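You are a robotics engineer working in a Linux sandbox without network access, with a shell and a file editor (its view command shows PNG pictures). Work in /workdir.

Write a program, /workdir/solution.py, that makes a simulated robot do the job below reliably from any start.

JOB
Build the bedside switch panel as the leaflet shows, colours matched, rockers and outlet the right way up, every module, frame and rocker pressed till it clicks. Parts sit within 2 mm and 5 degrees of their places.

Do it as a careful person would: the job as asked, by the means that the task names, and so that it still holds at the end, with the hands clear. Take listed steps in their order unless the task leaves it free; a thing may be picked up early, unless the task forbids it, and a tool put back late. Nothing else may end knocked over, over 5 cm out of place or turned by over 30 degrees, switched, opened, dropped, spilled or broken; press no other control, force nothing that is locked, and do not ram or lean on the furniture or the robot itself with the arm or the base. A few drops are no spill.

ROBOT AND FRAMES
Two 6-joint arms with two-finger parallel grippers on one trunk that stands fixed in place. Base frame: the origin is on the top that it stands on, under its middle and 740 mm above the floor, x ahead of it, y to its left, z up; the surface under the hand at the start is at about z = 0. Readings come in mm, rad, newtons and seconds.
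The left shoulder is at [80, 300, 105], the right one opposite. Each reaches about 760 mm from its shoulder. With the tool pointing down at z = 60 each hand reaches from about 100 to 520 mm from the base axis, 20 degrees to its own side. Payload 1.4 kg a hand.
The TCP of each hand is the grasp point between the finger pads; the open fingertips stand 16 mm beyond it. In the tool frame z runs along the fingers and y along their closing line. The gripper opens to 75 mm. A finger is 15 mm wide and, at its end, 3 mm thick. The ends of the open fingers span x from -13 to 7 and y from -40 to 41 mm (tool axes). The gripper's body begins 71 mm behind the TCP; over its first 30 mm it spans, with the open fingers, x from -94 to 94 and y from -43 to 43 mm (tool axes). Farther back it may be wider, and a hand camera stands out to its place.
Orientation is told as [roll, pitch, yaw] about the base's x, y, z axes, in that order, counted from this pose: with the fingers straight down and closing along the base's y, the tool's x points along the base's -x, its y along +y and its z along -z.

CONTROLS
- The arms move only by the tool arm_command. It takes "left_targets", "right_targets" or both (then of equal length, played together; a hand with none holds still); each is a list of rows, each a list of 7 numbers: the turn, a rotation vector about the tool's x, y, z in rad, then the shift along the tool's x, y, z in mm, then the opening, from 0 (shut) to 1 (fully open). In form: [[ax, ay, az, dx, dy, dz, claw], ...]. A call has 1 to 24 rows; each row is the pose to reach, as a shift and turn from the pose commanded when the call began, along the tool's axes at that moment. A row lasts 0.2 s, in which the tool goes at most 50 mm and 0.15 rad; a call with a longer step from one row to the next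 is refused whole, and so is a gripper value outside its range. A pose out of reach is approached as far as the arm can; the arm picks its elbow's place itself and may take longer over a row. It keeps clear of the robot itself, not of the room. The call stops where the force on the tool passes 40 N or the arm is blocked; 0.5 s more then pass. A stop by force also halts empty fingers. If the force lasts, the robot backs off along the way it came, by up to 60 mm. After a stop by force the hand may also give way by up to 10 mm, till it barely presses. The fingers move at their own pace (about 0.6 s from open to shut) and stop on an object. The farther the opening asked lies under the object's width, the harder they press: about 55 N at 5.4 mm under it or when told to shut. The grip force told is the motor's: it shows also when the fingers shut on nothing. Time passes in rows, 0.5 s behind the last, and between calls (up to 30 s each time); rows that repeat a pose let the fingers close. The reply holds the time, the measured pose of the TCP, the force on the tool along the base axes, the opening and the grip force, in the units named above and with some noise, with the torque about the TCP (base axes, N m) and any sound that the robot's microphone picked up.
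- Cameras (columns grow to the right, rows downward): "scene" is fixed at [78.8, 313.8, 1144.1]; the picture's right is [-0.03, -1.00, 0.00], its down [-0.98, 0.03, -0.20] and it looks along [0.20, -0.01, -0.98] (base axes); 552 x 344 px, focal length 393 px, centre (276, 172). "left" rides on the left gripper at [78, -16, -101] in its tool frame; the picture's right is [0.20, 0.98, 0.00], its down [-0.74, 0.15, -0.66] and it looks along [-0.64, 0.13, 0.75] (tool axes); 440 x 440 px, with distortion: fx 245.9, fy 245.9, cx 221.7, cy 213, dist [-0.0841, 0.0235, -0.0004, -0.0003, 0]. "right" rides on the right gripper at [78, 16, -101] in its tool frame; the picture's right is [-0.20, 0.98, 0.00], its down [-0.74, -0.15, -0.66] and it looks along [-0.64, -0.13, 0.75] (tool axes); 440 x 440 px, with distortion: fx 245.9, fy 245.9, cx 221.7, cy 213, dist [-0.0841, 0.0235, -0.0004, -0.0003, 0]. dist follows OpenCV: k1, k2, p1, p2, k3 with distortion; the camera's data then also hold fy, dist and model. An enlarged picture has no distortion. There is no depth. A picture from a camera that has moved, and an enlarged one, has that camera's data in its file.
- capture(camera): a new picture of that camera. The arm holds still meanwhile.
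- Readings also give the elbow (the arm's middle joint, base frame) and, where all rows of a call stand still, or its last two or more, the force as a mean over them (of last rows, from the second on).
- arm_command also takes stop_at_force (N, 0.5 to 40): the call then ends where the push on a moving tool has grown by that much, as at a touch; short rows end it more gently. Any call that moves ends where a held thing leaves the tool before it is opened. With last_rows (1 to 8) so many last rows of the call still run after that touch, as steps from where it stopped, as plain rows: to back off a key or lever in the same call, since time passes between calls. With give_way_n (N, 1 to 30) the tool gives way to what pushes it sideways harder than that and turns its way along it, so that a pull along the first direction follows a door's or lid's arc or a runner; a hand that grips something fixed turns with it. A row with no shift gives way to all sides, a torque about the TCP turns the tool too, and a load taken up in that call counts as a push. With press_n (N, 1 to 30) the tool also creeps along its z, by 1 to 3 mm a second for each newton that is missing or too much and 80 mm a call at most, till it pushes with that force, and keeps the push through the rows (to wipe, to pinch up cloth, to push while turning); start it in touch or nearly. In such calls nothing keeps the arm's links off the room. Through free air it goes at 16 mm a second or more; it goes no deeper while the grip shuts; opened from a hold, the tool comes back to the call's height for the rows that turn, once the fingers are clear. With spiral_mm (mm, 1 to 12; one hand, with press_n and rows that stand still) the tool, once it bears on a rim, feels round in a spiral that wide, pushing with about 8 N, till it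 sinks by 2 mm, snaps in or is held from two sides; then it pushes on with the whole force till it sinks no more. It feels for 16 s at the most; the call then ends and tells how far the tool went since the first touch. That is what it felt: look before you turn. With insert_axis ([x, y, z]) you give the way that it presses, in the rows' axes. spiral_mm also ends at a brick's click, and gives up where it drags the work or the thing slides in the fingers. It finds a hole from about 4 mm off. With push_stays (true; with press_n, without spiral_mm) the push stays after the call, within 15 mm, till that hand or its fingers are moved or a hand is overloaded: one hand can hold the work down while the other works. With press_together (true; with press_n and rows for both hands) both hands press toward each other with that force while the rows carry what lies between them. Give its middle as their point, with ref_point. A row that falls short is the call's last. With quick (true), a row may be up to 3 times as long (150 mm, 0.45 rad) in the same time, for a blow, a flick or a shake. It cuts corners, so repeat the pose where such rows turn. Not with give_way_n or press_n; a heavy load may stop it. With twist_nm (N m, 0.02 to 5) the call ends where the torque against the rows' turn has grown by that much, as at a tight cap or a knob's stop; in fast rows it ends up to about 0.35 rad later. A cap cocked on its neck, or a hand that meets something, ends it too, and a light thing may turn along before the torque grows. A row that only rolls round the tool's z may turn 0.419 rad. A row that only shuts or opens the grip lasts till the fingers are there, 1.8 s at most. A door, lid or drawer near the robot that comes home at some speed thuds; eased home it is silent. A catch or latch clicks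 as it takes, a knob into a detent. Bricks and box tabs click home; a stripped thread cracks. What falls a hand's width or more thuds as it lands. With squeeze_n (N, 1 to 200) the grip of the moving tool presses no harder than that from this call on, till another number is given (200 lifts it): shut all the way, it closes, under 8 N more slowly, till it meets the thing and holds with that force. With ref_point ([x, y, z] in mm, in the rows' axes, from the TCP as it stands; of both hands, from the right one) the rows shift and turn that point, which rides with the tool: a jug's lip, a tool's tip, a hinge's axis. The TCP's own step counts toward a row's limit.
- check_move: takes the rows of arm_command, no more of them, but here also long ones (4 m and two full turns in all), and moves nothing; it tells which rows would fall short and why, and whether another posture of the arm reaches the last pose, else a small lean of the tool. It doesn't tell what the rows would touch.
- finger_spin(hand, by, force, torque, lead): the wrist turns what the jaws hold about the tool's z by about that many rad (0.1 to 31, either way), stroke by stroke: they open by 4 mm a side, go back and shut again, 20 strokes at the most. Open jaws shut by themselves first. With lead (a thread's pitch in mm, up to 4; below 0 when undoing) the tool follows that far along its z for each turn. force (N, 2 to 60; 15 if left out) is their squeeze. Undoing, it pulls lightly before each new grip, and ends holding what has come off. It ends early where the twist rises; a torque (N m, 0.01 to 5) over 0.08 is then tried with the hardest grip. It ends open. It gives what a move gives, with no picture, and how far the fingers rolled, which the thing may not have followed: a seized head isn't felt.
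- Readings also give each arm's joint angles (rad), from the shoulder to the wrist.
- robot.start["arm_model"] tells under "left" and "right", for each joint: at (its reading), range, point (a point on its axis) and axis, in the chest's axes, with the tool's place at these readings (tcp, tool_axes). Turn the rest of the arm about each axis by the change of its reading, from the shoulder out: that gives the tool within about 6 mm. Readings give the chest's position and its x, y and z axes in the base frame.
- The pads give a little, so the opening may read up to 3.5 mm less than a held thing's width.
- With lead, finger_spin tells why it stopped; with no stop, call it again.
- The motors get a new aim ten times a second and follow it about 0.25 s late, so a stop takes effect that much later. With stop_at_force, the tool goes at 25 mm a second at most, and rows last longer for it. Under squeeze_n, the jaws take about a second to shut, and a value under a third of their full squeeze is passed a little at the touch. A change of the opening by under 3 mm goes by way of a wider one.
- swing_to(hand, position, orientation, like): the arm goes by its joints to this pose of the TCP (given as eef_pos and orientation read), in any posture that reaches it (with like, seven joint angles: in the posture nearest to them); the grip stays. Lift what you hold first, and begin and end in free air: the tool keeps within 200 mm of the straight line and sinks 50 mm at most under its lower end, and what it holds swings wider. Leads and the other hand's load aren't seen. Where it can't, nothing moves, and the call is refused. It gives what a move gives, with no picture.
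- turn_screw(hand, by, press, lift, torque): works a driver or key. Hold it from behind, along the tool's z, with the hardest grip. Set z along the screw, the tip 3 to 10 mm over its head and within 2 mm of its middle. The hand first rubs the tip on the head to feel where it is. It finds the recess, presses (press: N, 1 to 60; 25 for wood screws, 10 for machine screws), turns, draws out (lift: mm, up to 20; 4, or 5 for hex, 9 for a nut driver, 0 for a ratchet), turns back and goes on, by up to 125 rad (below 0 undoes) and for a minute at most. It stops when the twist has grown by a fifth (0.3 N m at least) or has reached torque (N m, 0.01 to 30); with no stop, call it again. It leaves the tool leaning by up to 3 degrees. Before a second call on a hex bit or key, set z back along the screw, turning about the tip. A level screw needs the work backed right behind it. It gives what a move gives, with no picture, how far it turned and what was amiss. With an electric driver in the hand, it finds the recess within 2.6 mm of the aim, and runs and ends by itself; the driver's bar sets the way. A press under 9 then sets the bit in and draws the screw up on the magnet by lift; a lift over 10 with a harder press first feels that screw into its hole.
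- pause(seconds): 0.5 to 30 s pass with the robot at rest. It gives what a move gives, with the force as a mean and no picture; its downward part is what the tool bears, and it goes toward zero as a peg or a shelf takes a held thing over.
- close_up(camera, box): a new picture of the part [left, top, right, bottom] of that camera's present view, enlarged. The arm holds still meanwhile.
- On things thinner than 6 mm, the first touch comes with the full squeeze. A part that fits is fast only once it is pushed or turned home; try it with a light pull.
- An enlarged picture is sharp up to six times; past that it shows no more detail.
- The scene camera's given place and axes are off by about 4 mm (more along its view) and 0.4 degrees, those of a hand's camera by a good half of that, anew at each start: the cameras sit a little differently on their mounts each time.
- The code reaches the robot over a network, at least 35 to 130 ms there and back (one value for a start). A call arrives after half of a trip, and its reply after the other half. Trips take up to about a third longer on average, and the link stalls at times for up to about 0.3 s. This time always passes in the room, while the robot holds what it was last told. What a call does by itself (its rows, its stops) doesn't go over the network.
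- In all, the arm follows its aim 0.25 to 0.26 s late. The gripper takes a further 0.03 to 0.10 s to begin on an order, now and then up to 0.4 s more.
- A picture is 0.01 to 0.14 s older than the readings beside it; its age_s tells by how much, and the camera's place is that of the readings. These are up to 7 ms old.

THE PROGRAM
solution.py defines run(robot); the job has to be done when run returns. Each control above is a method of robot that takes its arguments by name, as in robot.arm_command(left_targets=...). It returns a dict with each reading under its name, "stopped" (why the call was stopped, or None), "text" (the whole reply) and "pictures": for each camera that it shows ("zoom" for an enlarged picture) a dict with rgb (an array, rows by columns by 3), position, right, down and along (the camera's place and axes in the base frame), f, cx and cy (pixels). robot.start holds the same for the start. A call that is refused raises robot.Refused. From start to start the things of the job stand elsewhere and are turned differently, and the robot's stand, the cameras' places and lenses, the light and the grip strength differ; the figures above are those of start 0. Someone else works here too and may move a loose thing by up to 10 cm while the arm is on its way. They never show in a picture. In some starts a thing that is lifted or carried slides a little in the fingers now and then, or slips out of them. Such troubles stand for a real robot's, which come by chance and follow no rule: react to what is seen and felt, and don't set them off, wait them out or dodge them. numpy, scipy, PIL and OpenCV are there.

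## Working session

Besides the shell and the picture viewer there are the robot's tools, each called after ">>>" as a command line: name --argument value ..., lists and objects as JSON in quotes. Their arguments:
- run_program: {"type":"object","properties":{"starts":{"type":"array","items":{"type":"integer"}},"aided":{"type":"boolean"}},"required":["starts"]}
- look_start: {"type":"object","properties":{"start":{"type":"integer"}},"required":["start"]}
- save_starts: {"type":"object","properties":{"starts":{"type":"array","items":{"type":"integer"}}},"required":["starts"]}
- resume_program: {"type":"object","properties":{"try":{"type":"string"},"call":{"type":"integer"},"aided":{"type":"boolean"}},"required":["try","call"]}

Start 0 reads:
t: 0.0
left_eef_pos: [398.2, 296.9, 106.5]
left_orientation: [-0.002, 0.019, 0.0]
left_contact_force: [-0.2, -0.2, -0.4]
left_wrist_torque: [0.03, 0.01, -0.01]
left_gripper_width: 75.0
left_gripper_force: 0.0
left_joint angles: [0.007, 0.449, 0.0, 1.349, 1.363, 1.567, 0.007]
left_elbow: [192.9, 298.7, 343.9]
right_eef_pos: [399.6, -297.6, 126.7]
right_orientation: [0.002, 0.019, -0.003]
right_contact_force: [0.6, 0.3, 0.3]
right_wrist_torque: [0.01, 0.0, 0.0]
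right_gripper_width: 74.8
right_gripper_force: 0.1
right_joint angles: [0.005, 0.461, 0.0, 1.253, 1.447, 1.569, 0.009]
right_elbow: [197.0, -297.3, 346.4]
chest position: [-0.0, -0.0, 104.8]
chest axes: [[1.0, 0.0, 0.0], [0.0, 1.0, 0.0], [0.0, 0.0, 1.0]]
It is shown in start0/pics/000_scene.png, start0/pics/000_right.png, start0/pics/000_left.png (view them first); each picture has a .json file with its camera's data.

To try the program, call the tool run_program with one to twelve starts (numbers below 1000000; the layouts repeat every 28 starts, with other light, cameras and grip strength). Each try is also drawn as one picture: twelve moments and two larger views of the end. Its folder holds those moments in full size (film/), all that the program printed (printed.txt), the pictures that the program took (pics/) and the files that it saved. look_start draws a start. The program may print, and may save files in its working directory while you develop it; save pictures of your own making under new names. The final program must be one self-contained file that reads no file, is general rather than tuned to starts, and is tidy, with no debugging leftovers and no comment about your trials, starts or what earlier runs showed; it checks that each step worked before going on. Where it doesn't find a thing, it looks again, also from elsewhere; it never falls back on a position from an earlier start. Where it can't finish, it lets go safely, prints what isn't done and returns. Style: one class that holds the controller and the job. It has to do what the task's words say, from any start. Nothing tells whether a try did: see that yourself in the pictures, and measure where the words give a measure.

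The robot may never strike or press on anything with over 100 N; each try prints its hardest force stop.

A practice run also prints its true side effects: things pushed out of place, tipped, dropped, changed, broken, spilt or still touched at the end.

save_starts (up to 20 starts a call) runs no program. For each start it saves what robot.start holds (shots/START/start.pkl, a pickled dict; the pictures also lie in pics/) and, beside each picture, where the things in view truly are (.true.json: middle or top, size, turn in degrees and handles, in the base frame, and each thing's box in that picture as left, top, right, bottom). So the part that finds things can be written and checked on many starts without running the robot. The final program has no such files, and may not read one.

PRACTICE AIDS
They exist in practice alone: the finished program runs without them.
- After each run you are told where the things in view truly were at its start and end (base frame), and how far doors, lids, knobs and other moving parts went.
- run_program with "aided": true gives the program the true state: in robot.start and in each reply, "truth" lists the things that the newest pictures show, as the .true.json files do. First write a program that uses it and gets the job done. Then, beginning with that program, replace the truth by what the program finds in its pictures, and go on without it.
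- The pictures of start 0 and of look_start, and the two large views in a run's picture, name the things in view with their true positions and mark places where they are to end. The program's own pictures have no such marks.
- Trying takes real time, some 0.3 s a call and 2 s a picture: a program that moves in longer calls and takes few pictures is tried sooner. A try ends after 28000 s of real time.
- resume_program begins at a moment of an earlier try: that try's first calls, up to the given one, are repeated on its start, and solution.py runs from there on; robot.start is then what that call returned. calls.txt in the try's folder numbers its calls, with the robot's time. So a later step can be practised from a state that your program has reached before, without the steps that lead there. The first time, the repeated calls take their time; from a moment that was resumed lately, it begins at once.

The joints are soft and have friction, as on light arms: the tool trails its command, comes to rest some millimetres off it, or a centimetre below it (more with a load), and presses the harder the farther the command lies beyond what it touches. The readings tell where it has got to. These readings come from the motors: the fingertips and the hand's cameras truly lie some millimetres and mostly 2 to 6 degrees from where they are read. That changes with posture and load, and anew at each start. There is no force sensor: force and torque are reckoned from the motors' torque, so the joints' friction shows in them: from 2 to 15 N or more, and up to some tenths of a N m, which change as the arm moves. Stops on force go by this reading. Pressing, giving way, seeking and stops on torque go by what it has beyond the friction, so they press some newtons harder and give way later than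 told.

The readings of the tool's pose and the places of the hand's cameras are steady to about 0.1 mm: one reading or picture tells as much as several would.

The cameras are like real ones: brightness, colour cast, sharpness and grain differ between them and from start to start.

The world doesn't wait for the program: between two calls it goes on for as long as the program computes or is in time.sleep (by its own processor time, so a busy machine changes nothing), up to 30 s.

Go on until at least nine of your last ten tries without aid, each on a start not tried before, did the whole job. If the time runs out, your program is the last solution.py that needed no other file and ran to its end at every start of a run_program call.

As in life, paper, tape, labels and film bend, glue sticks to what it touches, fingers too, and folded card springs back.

```bash
cd /workdir; ls -laR . | head -50; nproc; python3 -c "import cv2, scipy, numpy; print(cv2.__version__, scipy.__version__, numpy.__version__)"; pip list 2>/dev/null
```

```text
.:
total 16
drwxr-xr-x  4 agent agent 4096 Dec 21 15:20 .
drwxr-xr-x 22 root  root  4096 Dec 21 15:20 ..
drwxr-xr-x  2 agent agent 4096 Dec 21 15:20 pics
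drwxr-xr-x  3 agent agent 4096 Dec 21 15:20 start0

./pics:
total 8
drwxr-xr-x 2 agent agent 4096 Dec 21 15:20 .
drwxr-xr-x 4 agent agent 4096 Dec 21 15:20 ..

./start0:
total 12
drwxr-xr-x 3 agent agent 4096 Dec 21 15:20 .
drwxr-xr-x 4 agent agent 4096 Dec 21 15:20 ..
drwxr-xr-x 2 agent agent 4096 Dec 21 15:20 pics

./start0/pics:
total 756
drwxr-xr-x 2 agent agent   4096 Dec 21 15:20 .
drwxr-xr-x 3 agent agent   4096 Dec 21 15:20 ..
-rw-r--r-- 1 agent agent    274 Jan  1  1970 000_left.json
-rw-r--r-- 1 agent agent 241068 Jan  1  1970 000_left.png
-rw-r--r-- 1 agent agent    277 Jan  1  1970 000_right.json
-rw-r--r-- 1 agent agent 237323 Jan  1  1970 000_right.png
-rw-r--r-- 1 agent agent    195 Jan  1  1970 000_scene.json
-rw-r--r-- 1 agent agent 273564 Jan  1  1970 000_scene.png
2
4.12.0 1.16.1 2.3.5
```

View /workdir/start0/pics/000_scene.png

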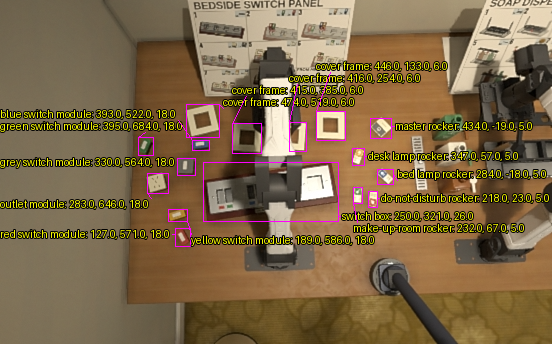

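View /workdir/start0/pics/000_right.png

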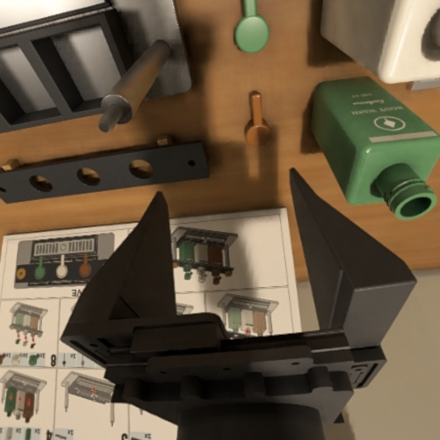

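View /workdir/start0/pics/000_left.png

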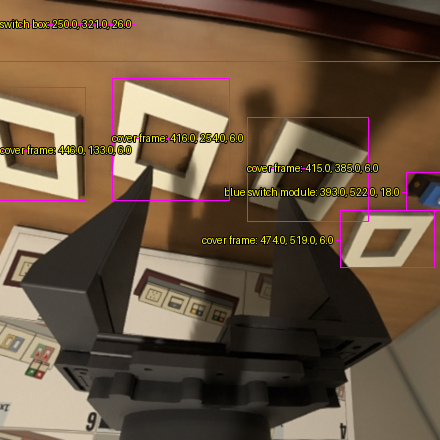

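>>> save_starts --starts '[0,1,2,3,4,5,6,7,8,9,10,11,12,13]'

```text
shots/0: start.pkl, pics/000_scene.true.json, pics/000_right.true.json, pics/000_left.true.json
shots/1: start.pkl, pics/000_scene.true.json, pics/000_right.true.json, pics/000_left.true.json
shots/2: start.pkl, pics/000_scene.true.json, pics/000_right.true.json, pics/000_left.true.json
shots/3: start.pkl, pics/000_scene.true.json, pics/000_right.true.json, pics/000_left.true.json
shots/4: start.pkl, pics/000_scene.true.json, pics/000_right.true.json, pics/000_left.true.json
shots/5: start.pkl, pics/000_scene.true.json, pics/000_right.true.json, pics/000_left.true.json
shots/6: start.pkl, pics/000_scene.true.json, pics/000_right.true.json, pics/000_left.true.json
shots/7: start.pkl, pics/000_scene.true.json, pics/000_right.true.json, pics/000_left.true.json
shots/8: start.pkl, pics/000_scene.true.json, pics/000_right.true.json, pics/000_left.true.json
shots/9: start.pkl, pics/000_scene.true.json, pics/000_right.true.json, pics/000_left.true.json
shots/10: start.pkl, pics/000_scene.true.json, pics/000_right.true.json, pics/000_left.true.json
shots/11: start.pkl, pics/000_scene.true.json, pics/000_right.true.json, pics/000_left.true.json
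shots/12: start.pkl, pics/000_scene.true.json, pics/000_right.true.json, pics/000_left.true.json
shots/13: start.pkl, pics/000_scene.true.json, pics/000_right.true.json, pics/000_left.true.json
```

```bash
cd /workdir; cat start0/pics/*.json; ls -R shots | head -40
```

```text
{"position": [322.0, 281.2, 208.6], "right": [-0.2036, 0.9791, 0.0022], "down": [0.7511, 0.1548, 0.6419], "along": [0.628, 0.1324, -0.7668], "f": 245.9, "cx": 221.7, "cy": 213.0, "fy": 245.9, "dist": [-0.0841, 0.0235, -0.0004, -0.0003, 0], "model": "radial", "age_s": 0.022}{"position": [323.3, -282.1, 228.8], "right": [0.2055, 0.9786, -0.0014], "down": [0.7504, -0.1567, 0.6421], "along": [0.6281, -0.133, -0.7667], "f": 245.9, "cx": 221.7, "cy": 213.0, "fy": 245.9, "dist": [-0.0841, 0.0235, -0.0004, -0.0003, 0], "model": "radial", "age_s": 0.027}{"position": [78.8, 313.8, 1144.1], "right": [-0.0347, -0.9994, 0.0], "down": [-0.9787, 0.0339, -0.2023], "along": [0.2021, -0.007, -0.9793], "f": 393.2, "cx": 276.0, "cy": 172.0, "age_s": 0.035}shots:
0
1
10
11
12
13
2
3
4
5
6
7
8
9

shots/0:
pics
start.pkl

shots/0/pics:
000_left.json
000_left.png
000_left.true.json
000_right.json
000_right.png
000_right.true.json
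000_scene.json
000_scene.png
000_scene.true.json

shots/1:
pics
start.pkl

shots/1/pics:
000_left.json
000_left.png
000_left.true.json
000_right.json
```

```bash
cd /workdir; python3 -c "
import json,pickle
for t in json.load(open('shots/0/pics/000_scene.true.json')): print(t)
print(open('shots/0/pics/000_scene.true.json').read()[:6000])
s=pickle.load(open('shots/0/start.pkl','rb'))
for k,v in s.items():
    if k=='pictures':
        for c,p in v.items(): print(c,{a:(b if a!='rgb' else b.shape) for a,b in p.items()})
    else: print(k,repr(v))
"
```

```text
time_s
things
{"time_s": 0.0, "things": [{"name": "switch box", "centre": [250.0, 321.0, 26.0], "size": [380.0, 120.0, 52.0], "yaw": -84.0, "tilt": 0, "foot_top_z": [0.0, 52.0], "box": [203, 162, 338, 221]}, {"name": "red switch module", "centre": [127.0, 571.0, 18.0], "size": [22.0, 45.0, 36.0], "yaw": 118.0, "tilt": 0, "foot_top_z": [0.0, 36.0], "box": [175, 228, 190, 246]}, {"name": "do-not-disturb rocker", "centre": [218.0, 23.0, 5.0], "size": [22.0, 44.0, 10.0], "yaw": 79.0, "tilt": 0, "foot_top_z": [0.0, 10.0], "box": [368, 191, 377, 207]}, {"name": "green switch module", "centre": [395.0, 684.0, 18.0], "size": [22.0, 45.0, 36.0], "yaw": -112.0, "tilt": 0, "foot_top_z": [0.0, 36.0], "box": [138, 137, 153, 155]}, {"name": "make-up-room rocker", "centre": [232.0, 67.0, 5.0], "size": [22.0, 44.0, 10.0], "yaw": -98.0, "tilt": 0, "foot_top_z": [0.0, 10.0], "box": [353, 187, 362, 203]}, {"name": "blue switch module", "centre": [393.0, 522.0, 18.0], "size": [22.0, 45.0, 36.0], "yaw": -175.0, "tilt": 0, "foot_top_z": [0.0, 36.0], "box": [192, 140, 209, 150]}, {"name": "bed lamp rocker", "centre": [284.0, -18.0, 5.0], "size": [22.0, 44.0, 10.0], "yaw": -47.0, "tilt": 0, "foot_top_z": [0.0, 10.0], "box": [377, 169, 393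, 184]}, {"name": "yellow switch module", "centre": [189.0, 586.0, 18.0], "size": [22.0, 45.0, 36.0], "yaw": 16.0, "tilt": 0, "foot_top_z": [0.0, 36.0], "box": [168, 209, 187, 221]}, {"name": "desk lamp rocker", "centre": [347.0, 57.0, 5.0], "size": [22.0, 44.0, 10.0], "yaw": -114.0, "tilt": 0, "foot_top_z": [0.0, 10.0], "box": [352, 148, 364, 165]}, {"name": "grey switch module", "centre": [330.0, 564.0, 18.0], "size": [45.0, 45.0, 36.0], "yaw": -94.0, "tilt": 0, "foot_top_z": [0.0, 36.0], "box": [177, 158, 195, 175]}, {"name": "master rocker", "centre": [434.0, -19.0, 5.0], "size": [45.0, 44.0, 10.0], "yaw": 40.0, "tilt": 0, "foot_top_z": [0.0, 10.0], "box": [370, 118, 391, 138]}, {"name": "outlet module", "centre": [283.0, 646.0, 18.0], "size": [45.0, 45.0, 37.0], "yaw": 104.0, "tilt": 0, "foot_top_z": [0.0, 37.0], "box": [147, 173, 168, 193]}, {"name": "cover frame", "centre": [474.0, 519.0, 6.0], "size": [84.0, 84.0, 12.0], "yaw": 102.0, "tilt": 0, "foot_top_z": [0.0, 12.0], "box": [186, 104, 219, 137]}, {"name": "cover frame", "centre": [415.0, 385.0, 6.0], "size": [84.0, 84.0, 12.0], "yaw": -95.0, "tilt": 0, "foot_top_z": [0.0, 12.0], "box": [232, 123, 261, 153]}, {"name": "cover frame", "centre": [416.0, 254.0, 6.0], "size": [84.0, 84.0, 12.0], "yaw": -97.0, "tilt": 0, "foot_top_z": [0.0, 12.0], "box": [289, 122, 306, 151]}, {"name": "cover frame", "centre": [446.0, 133.0, 6.0], "size": [84.0, 84.0, 12.0], "yaw": -93.0, "tilt": 0, "foot_top_z": [0.0, 12.0], "box": [316, 111, 345, 140]}]}
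stopped None
text 't: 0.0\nleft_eef_pos: [398.2, 296.9, 106.5]\nleft_orientation: [-0.002, 0.019, 0.0]\nleft_contact_force: [-0.2, -0.2, -0.4]\nleft_wrist_torque: [0.03, 0.01, -0.01]\nleft_gripper_width: 75.0\nleft_gripper_force: 0.0\nleft_joint angles: [0.007, 0.449, 0.0, 1.349, 1.363, 1.567, 0.007]\nleft_elbow: [192.9, 298.7, 343.9]\nright_eef_pos: [399.6, -297.6, 126.7]\nright_orientation: [0.002, 0.019, -0.003]\nright_contact_force: [0.6, 0.3, 0.3]\nright_wrist_torque: [0.01, 0.0, 0.0]\nright_gripper_width: 74.8\nright_gripper_force: 0.1\nright_joint angles: [0.005, 0.461, 0.0, 1.253, 1.447, 1.569, 0.009]\nright_elbow: [197.0, -297.3, 346.4]\nchest position: [-0.0, -0.0, 104.8]\nchest axes: [[1.0, 0.0, 0.0], [0.0, 1.0, 0.0], [0.0, 0.0, 1.0]]'
t 0.0
left_eef_pos [398.2, 296.9, 106.5]
left_orientation [-0.002, 0.019, 0.0]
left_contact_force [-0.2, -0.2, -0.4]
left_wrist_torque [0.03, 0.01, -0.01]
left_gripper_width 75.0
left_gripper_force 0.0
left_joint angles [0.007, 0.449, 0.0, 1.349, 1.363, 1.567, 0.007]
left_elbow [192.9, 298.7, 343.9]
right_eef_pos [399.6, -297.6, 126.7]
right_orientation [0.002, 0.019, -0.003]
right_contact_force [0.6, 0.3, 0.3]
right_wrist_torque [0.01, 0.0, 0.0]
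right_gripper_width 74.8
right_gripper_force 0.1
right_joint angles [0.005, 0.461, 0.0, 1.253, 1.447, 1.569, 0.009]
right_elbow [197.0, -297.3, 346.4]
chest position [-0.0, -0.0, 104.8]
chest axes [[1.0, 0.0, 0.0], [0.0, 1.0, 0.0], [0.0, 0.0, 1.0]]
scene {'position': array([  78.8,  313.8, 1144.1]), 'right': array([-0.0347, -0.9994,  0.    ]), 'down': array([-0.9787,  0.0339, -0.2023]), 'along': array([ 0.2021, -0.007 , -0.9793]), 'f': 393.2, 'cx': 276.0, 'cy': 172.0, 'age_s': 0.035, 'rgb': (344, 552, 3)}
right {'position': array([ 323.3, -282.1,  228.8]), 'right': array([ 0.2055,  0.9786, -0.0014]), 'down': array([ 0.7504, -0.1567,  0.6421]), 'along': array([ 0.6281, -0.133 , -0.7667]), 'f': 245.9, 'cx': 221.7, 'cy': 213.0, 'fy': 245.9, 'dist': array([-0.0841,  0.0235, -0.0004, -0.0003,  0.    ]), 'model': 'radial', 'age_s': 0.027, 'rgb': (440, 440, 3)}
left {'position': array([322. , 281.2, 208.6]), 'right': array([-0.2036,  0.9791,  0.0022]), 'down': array([0.7511, 0.1548, 0.6419]), 'along': array([ 0.628 ,  0.1324, -0.7668]), 'f': 245.9, 'cx': 221.7, 'cy': 213.0, 'fy': 245.9, 'dist': array([-0.0841,  0.0235, -0.0004, -0.0003,  0.    ]), 'model': 'radial', 'age_s': 0.022, 'rgb': (440, 440, 3)}
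arm_model {'left': {'at': [0.00698, 0.44872, 0.0, 1.34949, 1.36293, 1.568, 0.00663], 'range': [[-2.58309, 3.01942], [-1.53589, 2.05949], [0.0, 0.0], [0.03491, 3.05433], [-1.53589, 1.53589], [0.03491, 3.10669], [-2.05949, 2.05949]], 'point': [[60.0, 300.0, -40.9], [80.0, 299.8, 0.0], [80.0, 299.8, 0.0], [194.5, 299.0, 237.9], [446.7, 297.3, 241.1], [484.8, 297.0, 166.3], [444.6, 297.2, 131.8]], 'axis': [[0.0, 0.0, -1.0], [0.007, 1.0, 0.0], [0.0, 0.0, 0.0], [0.007, 1.0, 0.0], [0.007, 1.0, 0.0], [0.9998, -0.007, -0.0195], [0.0196, 0.0026, 0.9998]], 'slides': [False, False, False, False, False, False, False], 'tcp': [398.1, 296.9, 1.7], 'tool_axes': [[-0.9998, 0.0004, 0.0196], [0.0004, 1.0, -0.0026], [-0.0196, -0.0026, -0.9998]]}, 'right': {'at': [0.00559, 0.45989, 0.0, 1.25384, 1.4467, 1.56905, 0.0089], 'range': [[-2.58309, 3.01942], [-1.53589, 2.05949], [0.0, 0.0], [0.03491, 3.05433], [-1.53589, 1.53589], [0.03491, 3.10669], [-2.05949, 2.05949]], 'point': [[60.0, -300.0, -40.9], [80.0, -299.9, 0.0], [80.0, -299.9, 0.0], [197.2, -299.2, 236.6], [448.2, -297.8, 261.1], [486.3, -297.7, 186.3], [446.2, -297.8, 151.8]], 'axis': [[0.0, 0.0, 1.0], [-0.0055, 1.0, 0.0], [0.0, 0.0, 0.0], [-0.0055, 1.0, 0.0], [-0.0055, 1.0, 0.0], [-0.9998, -0.0055, 0.0189], [-0.0189, 0.0016, -0.9998]], 'slides': [False, False, False, False, False, False, False], 'tcp': [399.7, -297.5, 21.6], 'tool_axes': [[-0.9998, 0.0033, 0.0189], [0.0034, 1.0, 0.0016], [-0.0189, 0.0016, -0.9998]]}}
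```

>>> save_starts --starts '[14,15,16,17,18,19,20,21,22,23,24,25,26,27]'

```text
shots/14: start.pkl, pics/000_scene.true.json, pics/000_right.true.json, pics/000_left.true.json
shots/15: start.pkl, pics/000_scene.true.json, pics/000_right.true.json, pics/000_left.true.json
shots/16: start.pkl, pics/000_scene.true.json, pics/000_right.true.json, pics/000_left.true.json
shots/17: start.pkl, pics/000_scene.true.json, pics/000_right.true.json, pics/000_left.true.json
shots/18: start.pkl, pics/000_scene.true.json, pics/000_right.true.json, pics/000_left.true.json
shots/19: start.pkl, pics/000_scene.true.json, pics/000_right.true.json, pics/000_left.true.json
shots/20: start.pkl, pics/000_scene.true.json, pics/000_right.true.json, pics/000_left.true.json
shots/21: start.pkl, pics/000_scene.true.json, pics/000_right.true.json, pics/000_left.true.json
shots/22: start.pkl, pics/000_scene.true.json, pics/000_right.true.json, pics/000_left.true.json
shots/23: start.pkl, pics/000_scene.true.json, pics/000_right.true.json, pics/000_left.true.json
shots/24: start.pkl, pics/000_scene.true.json, pics/000_right.true.json, pics/000_left.true.json
shots/25: start.pkl, pics/000_scene.true.json, pics/000_right.true.json, pics/000_left.true.json
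shots/26: start.pkl, pics/000_scene.true.json, pics/000_right.true.json, pics/000_left.true.json
shots/27: start.pkl, pics/000_scene.true.json, pics/000_right.true.json, pics/000_left.true.json
```

```bash
cd /workdir; mkdir -p v; cat > montage.py <<'E'
import pickle,numpy as np,cv2,sys
for part in range(3):
    ims=[]
    for s in range(part*12,min(28,part*12+12)):
        d=pickle.load(open(f'shots/{s}/start.pkl','rb'))
        im=d['pictures']['scene']['rgb'].copy()
        cv2.putText(im,str(s),(5,25),0,0.9,(255,255,0),2)
        ims.append(im)
    while len(ims)%3: ims.append(ims[0]*0)
    m=np.vstack([np.hstack(ims[i:i+3]) for i in range(0,len(ims),3)])
    cv2.imwrite(f'v/m{part}.png',m[...,::-1])
E
python3 montage.py
python3 -c "
import json
for s in range(28):
    T=json.load(open(f'shots/{s}/pics/000_scene.true.json'))['things']
    print(s,' | '.join(f\"{t['name'].replace(' switch module','M').replace(' rocker','R').replace('cover frame','F')} {t['centre'][0]:.0f},{t['centre'][1]:.0f},{t['yaw']:.0f}\" for t in T))
    print('   ',T[0]['size'], T[0]['foot_top_z'])
"
```

```text
0 switch box 250,321,-84 | redM 127,571,118 | do-not-disturbR 218,23,79 | greenM 395,684,-112 | make-up-roomR 232,67,-98 | blueM 393,522,-175 | bed lampR 284,-18,-47 | yellowM 189,586,16 | desk lampR 347,57,-114 | greyM 330,564,-94 | masterR 434,-19,40 | outlet module 283,646,104 | F 474,519,102 | F 415,385,-95 | F 416,254,-97 | F 446,133,-93
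    [380.0, 120.0, 52.0] [0.0, 52.0]
1 switch box 264,301,-97 | redM 151,559,-63 | do-not-disturbR 370,-44,82 | greenM 492,687,-136 | make-up-roomR 114,111,-76 | blueM 496,612,51 | bed lampR 228,17,-3 | yellowM 214,563,10 | desk lampR 295,54,62 | greyM 368,558,-102 | masterR 434,27,-155 | outlet module 329,668,-37 | F 455,493,1 | F 462,381,-99 | F 452,263,-79 | F 416,148,-99
    [380.0, 120.0, 52.0] [0.0, 52.0]
2 switch box 314,313,-88 | redM 140,528,107 | do-not-disturbR 276,-4,-20 | greenM 554,646,-45 | make-up-roomR 193,141,-174 | blueM 483,558,93 | bed lampR 207,20,31 | yellowM 233,637,-20 | desk lampR 316,66,116 | greyM 323,580,69 | masterR 383,45,-105 | outlet module 407,653,-2 | F 478,473,89 | F 437,368,-90 | F 454,257,71 | F 444,134,-85
    [380.0, 120.0, 52.0] [0.0, 52.0]
3 switch box 252,421,-84 | redM 252,679,96 | do-not-disturbR 391,116,-10 | greenM 493,748,-116 | make-up-roomR 218,171,-29 | bed lampR 172,26,85 | yellowM 114,668,40 | desk lampR 329,148,-91 | masterR 478,84,-45 | outlet module 330,762,173 | F 453,573,-86 | F 474,455,-87 | F 444,348,7 | F 445,234,-80 | locking plate 442,-350,-90 | plate rest 442,-350,-90
    [380.0, 120.0, 52.0] [0.0, 52.0]
4 switch box 287,304,-90 | redM 288,566,-1 | do-not-disturbR 446,58,-109 | greenM 349,661,51 | make-up-roomR 155,99,40 | blueM 481,594,-172 | bed lampR 180,-46,-104 | yellowM 87,539,61 | desk lampR 374,22,171 | greyM 347,582,-95 | masterR 515,31,-110 | F 437,482,-90 | F 440,365,-98 | F 445,254,-94 | F 457,142,-86 | brown pump head 411,-270,-90
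    [380.0, 120.0, 52.0] [0.0, 52.0]
5 switch box 278,326,-89 | redM 217,582,53 | do-not-disturbR 344,-33,-79 | greenM 580,633,74 | make-up-roomR 148,75,15 | blueM 447,587,133 | bed lampR 207,-53,-123 | yellowM 225,684,111 | desk lampR 276,18,-127 | greyM 371,595,-74 | masterR 477,14,-83 | outlet module 329,671,-107 | F 427,481,-83 | F 437,368,-90 | F 431,250,20 | F 476,122,-97
    [380.0, 120.0, 52.0] [0.0, 52.0]
6 switch box 223,105,-101 | redM 227,352,94 | do-not-disturbR 205,-246,-164 | greenM 373,394,-105 | make-up-roomR 113,-158,-79 | blueM 468,450,-87 | bed lampR 149,-203,92 | desk lampR 354,-160,-172 | greyM 311,361,-90 | masterR 425,-169,39 | outlet module 355,460,56 | F 456,301,-55 | F 475,176,-86 | F 404,64,169 | F 432,-57,-96 | body wash bottle 412,-395,-90
    [380.0, 120.0, 52.0] [0.0, 52.0]
7 switch box 278,320,-88 | redM 260,591,-112 | do-not-disturbR 399,-28,61 | greenM 547,676,88 | make-up-roomR 153,140,-86 | blueM 479,569,77 | bed lampR 322,-29,-86 | yellowM 145,605,-106 | desk lampR 375,97,-86 | greyM 412,580,-85 | masterR 496,44,9 | outlet module 340,662,165 | F 465,487,-103 | F 432,363,173 | F 461,250,-90 | F 459,146,-1
    [380.0, 120.0, 52.0] [0.0, 52.0]
8 switch box 286,13,-91 | redM 159,169,8 | do-not-disturbR 447,-261,79 | greenM 420,378,-173 | make-up-roomR 87,-79,128 | blueM 461,271,-93 | yellowM 178,258,-69 | desk lampR 237,-271,-82 | greyM 341,256,-145 | masterR 431,-325,81 | outlet module 316,371,-115 | F 437,187,-83 | F 458,72,175 | F 455,-34,-85 | F 457,-187,-2 | drip grid 322,-423,0
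    [380.0, 120.0, 52.0] [0.0, 52.0]
9 switch box 282,317,-99 | redM 161,568,-82 | do-not-disturbR 335,-23,136 | greenM 416,680,-63 | make-up-roomR 247,37,-11 | blueM 518,597,-97 | bed lampR 170,47,5 | yellowM 136,633,-69 | desk lampR 317,69,33 | greyM 323,563,-173 | masterR 452,20,-70 | outlet module 287,630,-6 | F 441,491,-89 | F 434,380,-90 | F 433,246,-86 | F 436,144,-90
    [380.0, 120.0, 52.0] [0.0, 52.0]
10 switch box 269,117,-89 | do-not-disturbR 328,-230,80 | greenM 471,422,-163 | make-up-roomR 210,-121,110 | blueM 407,380,-87 | bed lampR 226,-226,-72 | yellowM 188,457,-111 | desk lampR 281,-166,-160 | greyM 325,365,-107 | masterR 452,-190,-110 | outlet module 366,454,-91 | F 422,292,-85 | F 399,166,-97 | F 457,50,-90 | F 439,-72,-86 | body wash bottle 412,-395,-90
    [380.0, 120.0, 52.0] [0.0, 52.0]
11 switch box 294,302,-90 | redM 82,455,169 | do-not-disturbR 221,-62,9 | greenM 347,584,-15 | make-up-roomR 171,101,126 | blueM 483,569,-28 | bed lampR 288,-4,152 | yellowM 293,566,6 | desk lampR 242,67,-128 | greyM 206,584,29 | masterR 423,-27,-114 | outlet module 343,679,-95 | F 480,479,-90 | F 434,377,-88 | F 450,243,94 | F 443,131,-86
    [380.0, 120.0, 52.0] [0.0, 52.0]
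12 switch box 297,110,-90 | redM 189,397,87 | do-not-disturbR 368,-244,-72 | greenM 455,450,-105 | make-up-roomR 121,-71,-129 | blueM 478,361,95 | bed lampR 243,-169,22 | yellowM 100,474,-8 | desk lampR 312,-167,115 | greyM 328,383,-95 | masterR 465,-173,-74 | outlet module 335,451,-90 | F 451,281,-75 | F 460,163,-96 | F 437,53,-90 | F 450,-63,61
    [380.0, 120.0, 52.0] [0.0, 52.0]
13 switch box 285,119,-92 | redM 235,358,33 | do-not-disturbR 381,-266,113 | greenM 441,461,-73 | make-up-roomR 297,-189,-53 | blueM 455,363,62 | yellowM 66,477,128 | desk lampR 355,-153,-166 | greyM 355,402,-83 | masterR 554,-148,111 | outlet module 285,473,81 | F 425,279,-98 | F 437,168,-90 | F 440,53,116 | F 437,-62,-90 | body wash bottle 412,-395,-90
    [380.0, 120.0, 52.0] [0.0, 52.0]
14 switch box 301,61,-92 | redM 166,225,66 | do-not-disturbR 379,-290,48 | greenM 403,426,52 | make-up-roomR 149,-99,171 | blueM 480,335,-89 | yellowM 266,319,-89 | desk lampR 287,-269,139 | greyM 342,304,-87 | masterR 479,-270,-96 | outlet module 326,383,44 | F 450,238,-77 | F 476,111,-92 | F 479,0,-84 | F 454,-109,-81 | drip grid 322,-373,0
    [380.0, 120.0, 52.0] [0.0, 52.0]
15 switch box 275,314,-98 | greenM 432,669,-159 | blueM 440,609,-105 | yellowM 173,668,-31 | desk lampR 277,57,-19 | F 435,499,-89 | F 432,378,-94 | F 417,261,-89 | F 426,145,-88 | brown pump head 411,-270,-90 | body wash bottle 412,-195,-90 | green pump head 331,-270,-90 | conditioner bottle 332,-195,-90 | white pump head 251,-270,-90 | locking plate 442,-450,-90 | shampoo bottle 252,-195,-90
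    [380.0, 120.0, 52.0] [0.0, 52.0]
16 switch box 284,303,-87 | redM 174,541,35 | do-not-disturbR 310,-56,13 | greenM 506,638,-31 | make-up-roomR 260,65,91 | blueM 432,585,-85 | bed lampR 161,-13,-162 | yellowM 281,643,-2 | desk lampR 358,76,-105 | greyM 331,571,119 | masterR 446,22,-71 | outlet module 363,665,7 | F 445,488,-92 | F 457,356,-96 | F 459,237,-80 | F 472,127,-178
    [380.0, 120.0, 52.0] [0.0, 52.0]
17 switch box 247,-8,-109 | redM 248,263,-65 | do-not-disturbR 376,-326,-163 | greenM 371,315,136 | make-up-roomR 227,-260,163 | blueM 392,240,171 | bed lampR 301,-324,85 | yellowM 305,364,-166 | desk lampR 366,-248,-17 | greyM 336,248,-81 | masterR 468,-266,-9 | outlet module 226,342,-84 | F 469,174,173 | F 426,67,-90 | F 457,-45,-96 | F 462,-161,-82
    [380.0, 120.0, 52.0] [0.0, 52.0]
18 switch box 279,302,-89 | redM 160,494,88 | do-not-disturbR 442,-26,-35 | greenM 457,654,-121 | make-up-roomR 127,164,-93 | blueM 364,570,98 | bed lampR 232,-55,101 | yellowM 148,619,-64 | desk lampR 318,25,100 | greyM 237,587,91 | masterR 553,37,-65 | outlet module 321,649,128 | F 452,474,-101 | F 434,356,-93 | F 418,245,-80 | F 424,123,-81
    [380.0, 120.0, 52.0] [0.0, 52.0]
19 switch box 297,16,-88 | redM 203,272,-112 | do-not-disturbR 355,-324,-40 | greenM 398,286,25 | blueM 504,292,131 | bed lampR 263,-275,-97 | yellowM 263,355,56 | desk lampR 386,-255,-26 | greyM 317,283,-55 | masterR 495,-297,-59 | outlet module 355,384,-122 | F 446,181,22 | F 424,67,-90 | F 454,-43,-74 | F 455,-153,-91 | drip grid 322,-423,0
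    [380.0, 120.0, 52.0] [0.0, 52.0]
20 switch box 270,93,-93 | redM 240,329,-115 | do-not-disturbR 373,-268,-149 | greenM 291,389,-78 | make-up-roomR 123,-5,77 | blueM 575,361,0 | bed lampR 85,-177,-163 | desk lampR 283,-178,-31 | greyM 354,348,-94 | masterR 477,-178,-91 | outlet module 430,411,-119 | F 437,282,-90 | F 436,180,-90 | F 430,61,-101 | F 412,-63,-92 | body wash bottle 412,-395,-90
    [380.0, 120.0, 52.0] [0.0, 52.0]
21 switch box 259,312,-82 | redM 105,504,65 | do-not-disturbR 382,-18,-117 | greenM 393,686,-172 | make-up-roomR 161,80,75 | blueM 422,590,78 | bed lampR 251,-36,59 | yellowM 177,571,-134 | desk lampR 277,74,-51 | greyM 337,555,-90 | masterR 467,17,-55 | outlet module 270,579,-113 | F 435,488,145 | F 449,367,-96 | F 464,256,-83 | F 475,133,-91
    [380.0, 120.0, 52.0] [0.0, 52.0]
22 switch box 290,10,-90 | redM 139,186,-176 | do-not-disturbR 305,-316,145 | greenM 574,297,115 | make-up-roomR 271,-229,165 | blueM 353,253,-94 | bed lampR 234,-338,145 | yellowM 145,326,-55 | desk lampR 383,-221,4 | greyM 397,164,-94 | masterR 446,-281,143 | outlet module 468,386,152 | F 481,198,-93 | F 458,64,113 | F 423,-59,-93 | F 457,-168,-96
    [380.0, 120.0, 52.0] [0.0, 52.0]
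23 switch box 296,325,-90 | redM 168,480,101 | do-not-disturbR 189,55,-14 | greenM 471,653,-116 | make-up-roomR 276,60,-29 | blueM 418,593,-102 | bed lampR 256,-31,57 | yellowM 122,614,32 | desk lampR 364,57,10 | greyM 299,573,97 | masterR 532,16,94 | outlet module 318,659,37 | F 432,498,-86 | F 423,360,0 | F 432,250,-77 | F 436,99,-89
    [380.0, 120.0, 52.0] [0.0, 52.0]
24 switch box 312,299,-91 | redM 202,559,-103 | do-not-disturbR 323,-2,75 | greenM 556,609,168 | make-up-roomR 206,17,-128 | blueM 385,615,-61 | bed lampR 194,77,-127 | yellowM 80,625,56 | desk lampR 332,63,-169 | greyM 304,592,-26 | masterR 451,2,-74 | outlet module 323,685,87 | F 464,484,-125 | F 458,355,-86 | F 437,253,-90 | F 462,130,-97
    [380.0, 120.0, 52.0] [0.0, 52.0]
25 switch box 254,320,-75 | redM 85,441,-4 | do-not-disturbR 251,-7,176 | greenM 527,674,-84 | make-up-roomR 116,163,1 | blueM 498,575,-104 | bed lampR 137,55,110 | yellowM 209,628,48 | desk lampR 283,80,-75 | greyM 307,586,165 | masterR 381,1,-99 | outlet module 431,636,-19 | F 468,483,98 | F 437,364,-101 | F 450,250,-79 | F 440,137,169
    [380.0, 120.0, 52.0] [0.0, 52.0]
26 switch box 275,103,-92 | redM 245,337,-72 | do-not-disturbR 328,-221,-173 | greenM 557,350,166 | make-up-roomR 98,-25,4 | blueM 450,377,-114 | bed lampR 103,-162,24 | yellowM 202,448,-123 | desk lampR 245,-142,24 | greyM 277,400,-105 | masterR 396,-227,16 | outlet module 303,482,-81 | F 472,289,-162 | F 411,160,-6 | F 437,39,-87 | F 434,-77,-76
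    [380.0, 120.0, 52.0] [0.0, 52.0]
27 switch box 306,-7,-88 | redM 222,266,-107 | do-not-disturbR 341,-352,96 | greenM 518,337,-68 | make-up-roomR 182,-310,-98 | blueM 446,266,137 | bed lampR 174,-236,120 | yellowM 220,335,-145 | desk lampR 312,-250,-127 | greyM 365,244,101 | masterR 434,-263,11 | outlet module 400,344,169 | F 483,170,176 | F 437,68,-90 | F 479,-44,-162 | F 437,-162,-90
    [380.0, 120.0, 52.0] [0.0, 52.0]
```

View /workdir/v/m0.png

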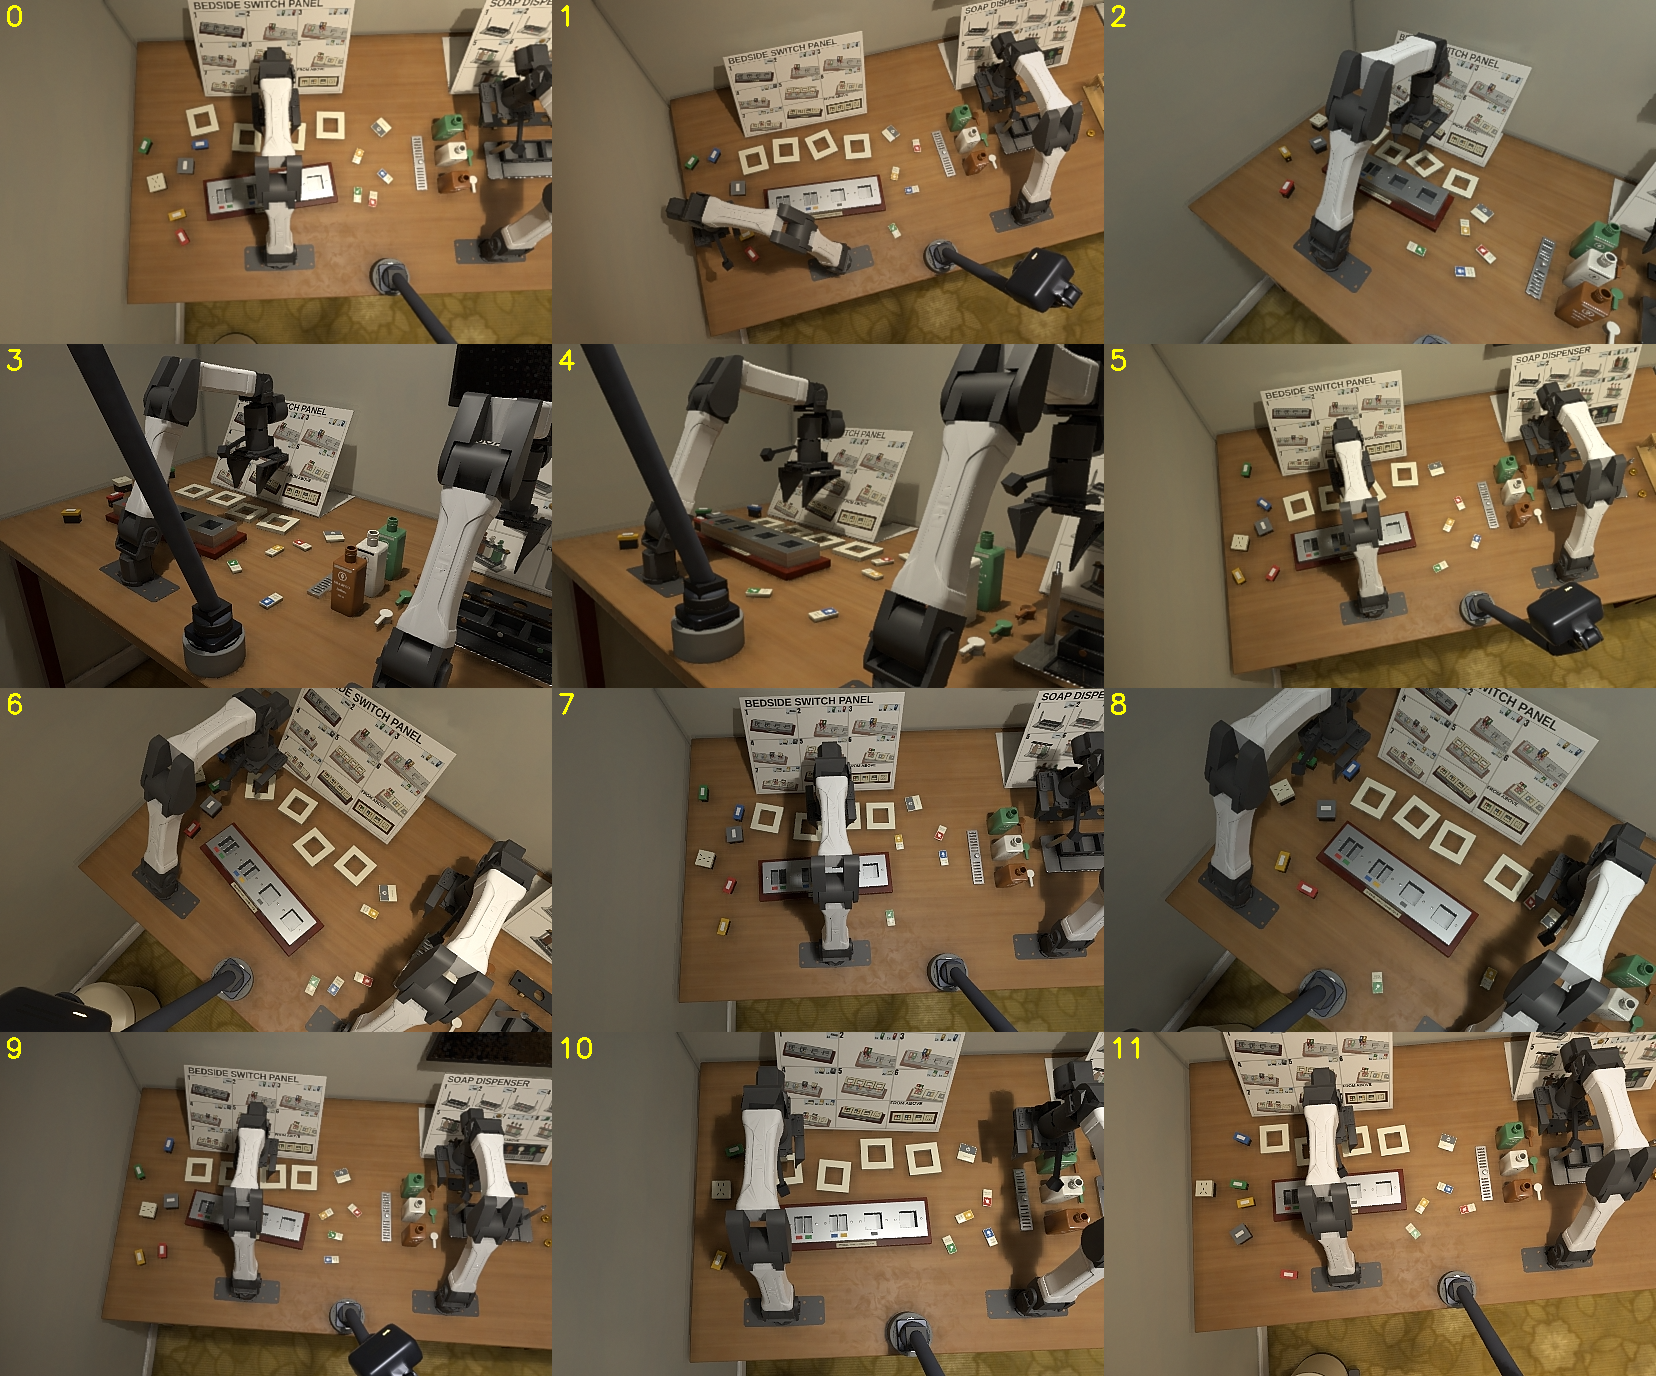

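>>> look_start --start 1

```text
t: 0.0
left_eef_pos: [188.5, 627.9, 113.0]
left_orientation: [0.011, -0.004, 0.002]
left_contact_force: [-1.2, -0.4, 0.3]
left_wrist_torque: [0.0, 0.03, -0.01]
left_gripper_width: 75.1
left_gripper_force: 0.1
left_joint angles: [-1.086, 0.37, 0.0, 1.431, 1.328, 1.573, -1.084]
left_elbow: [115.4, 399.4, 349.3]
right_eef_pos: [397.9, -296.9, 120.5]
right_orientation: [0.004, 0.03, 0.002]
right_contact_force: [1.1, 0.0, 0.4]
right_wrist_torque: [0.02, 0.03, -0.02]
right_gripper_width: 74.9
right_gripper_force: 0.1
right_joint angles: [0.007, 0.461, 0.0, 1.279, 1.431, 1.567, 0.005]
right_elbow: [197.1, -300.0, 341.6]
chest position: [-0.0, 0.2, 104.9]
chest axes: [[1.0, 0.0, 0.0], [0.0, 1.0, 0.0], [0.0, 0.0, 1.0]]
pictures: runs/003_start1/pics/000_scene.png, runs/003_start1/pics/000_right.png, runs/003_start1/pics/000_left.png
```

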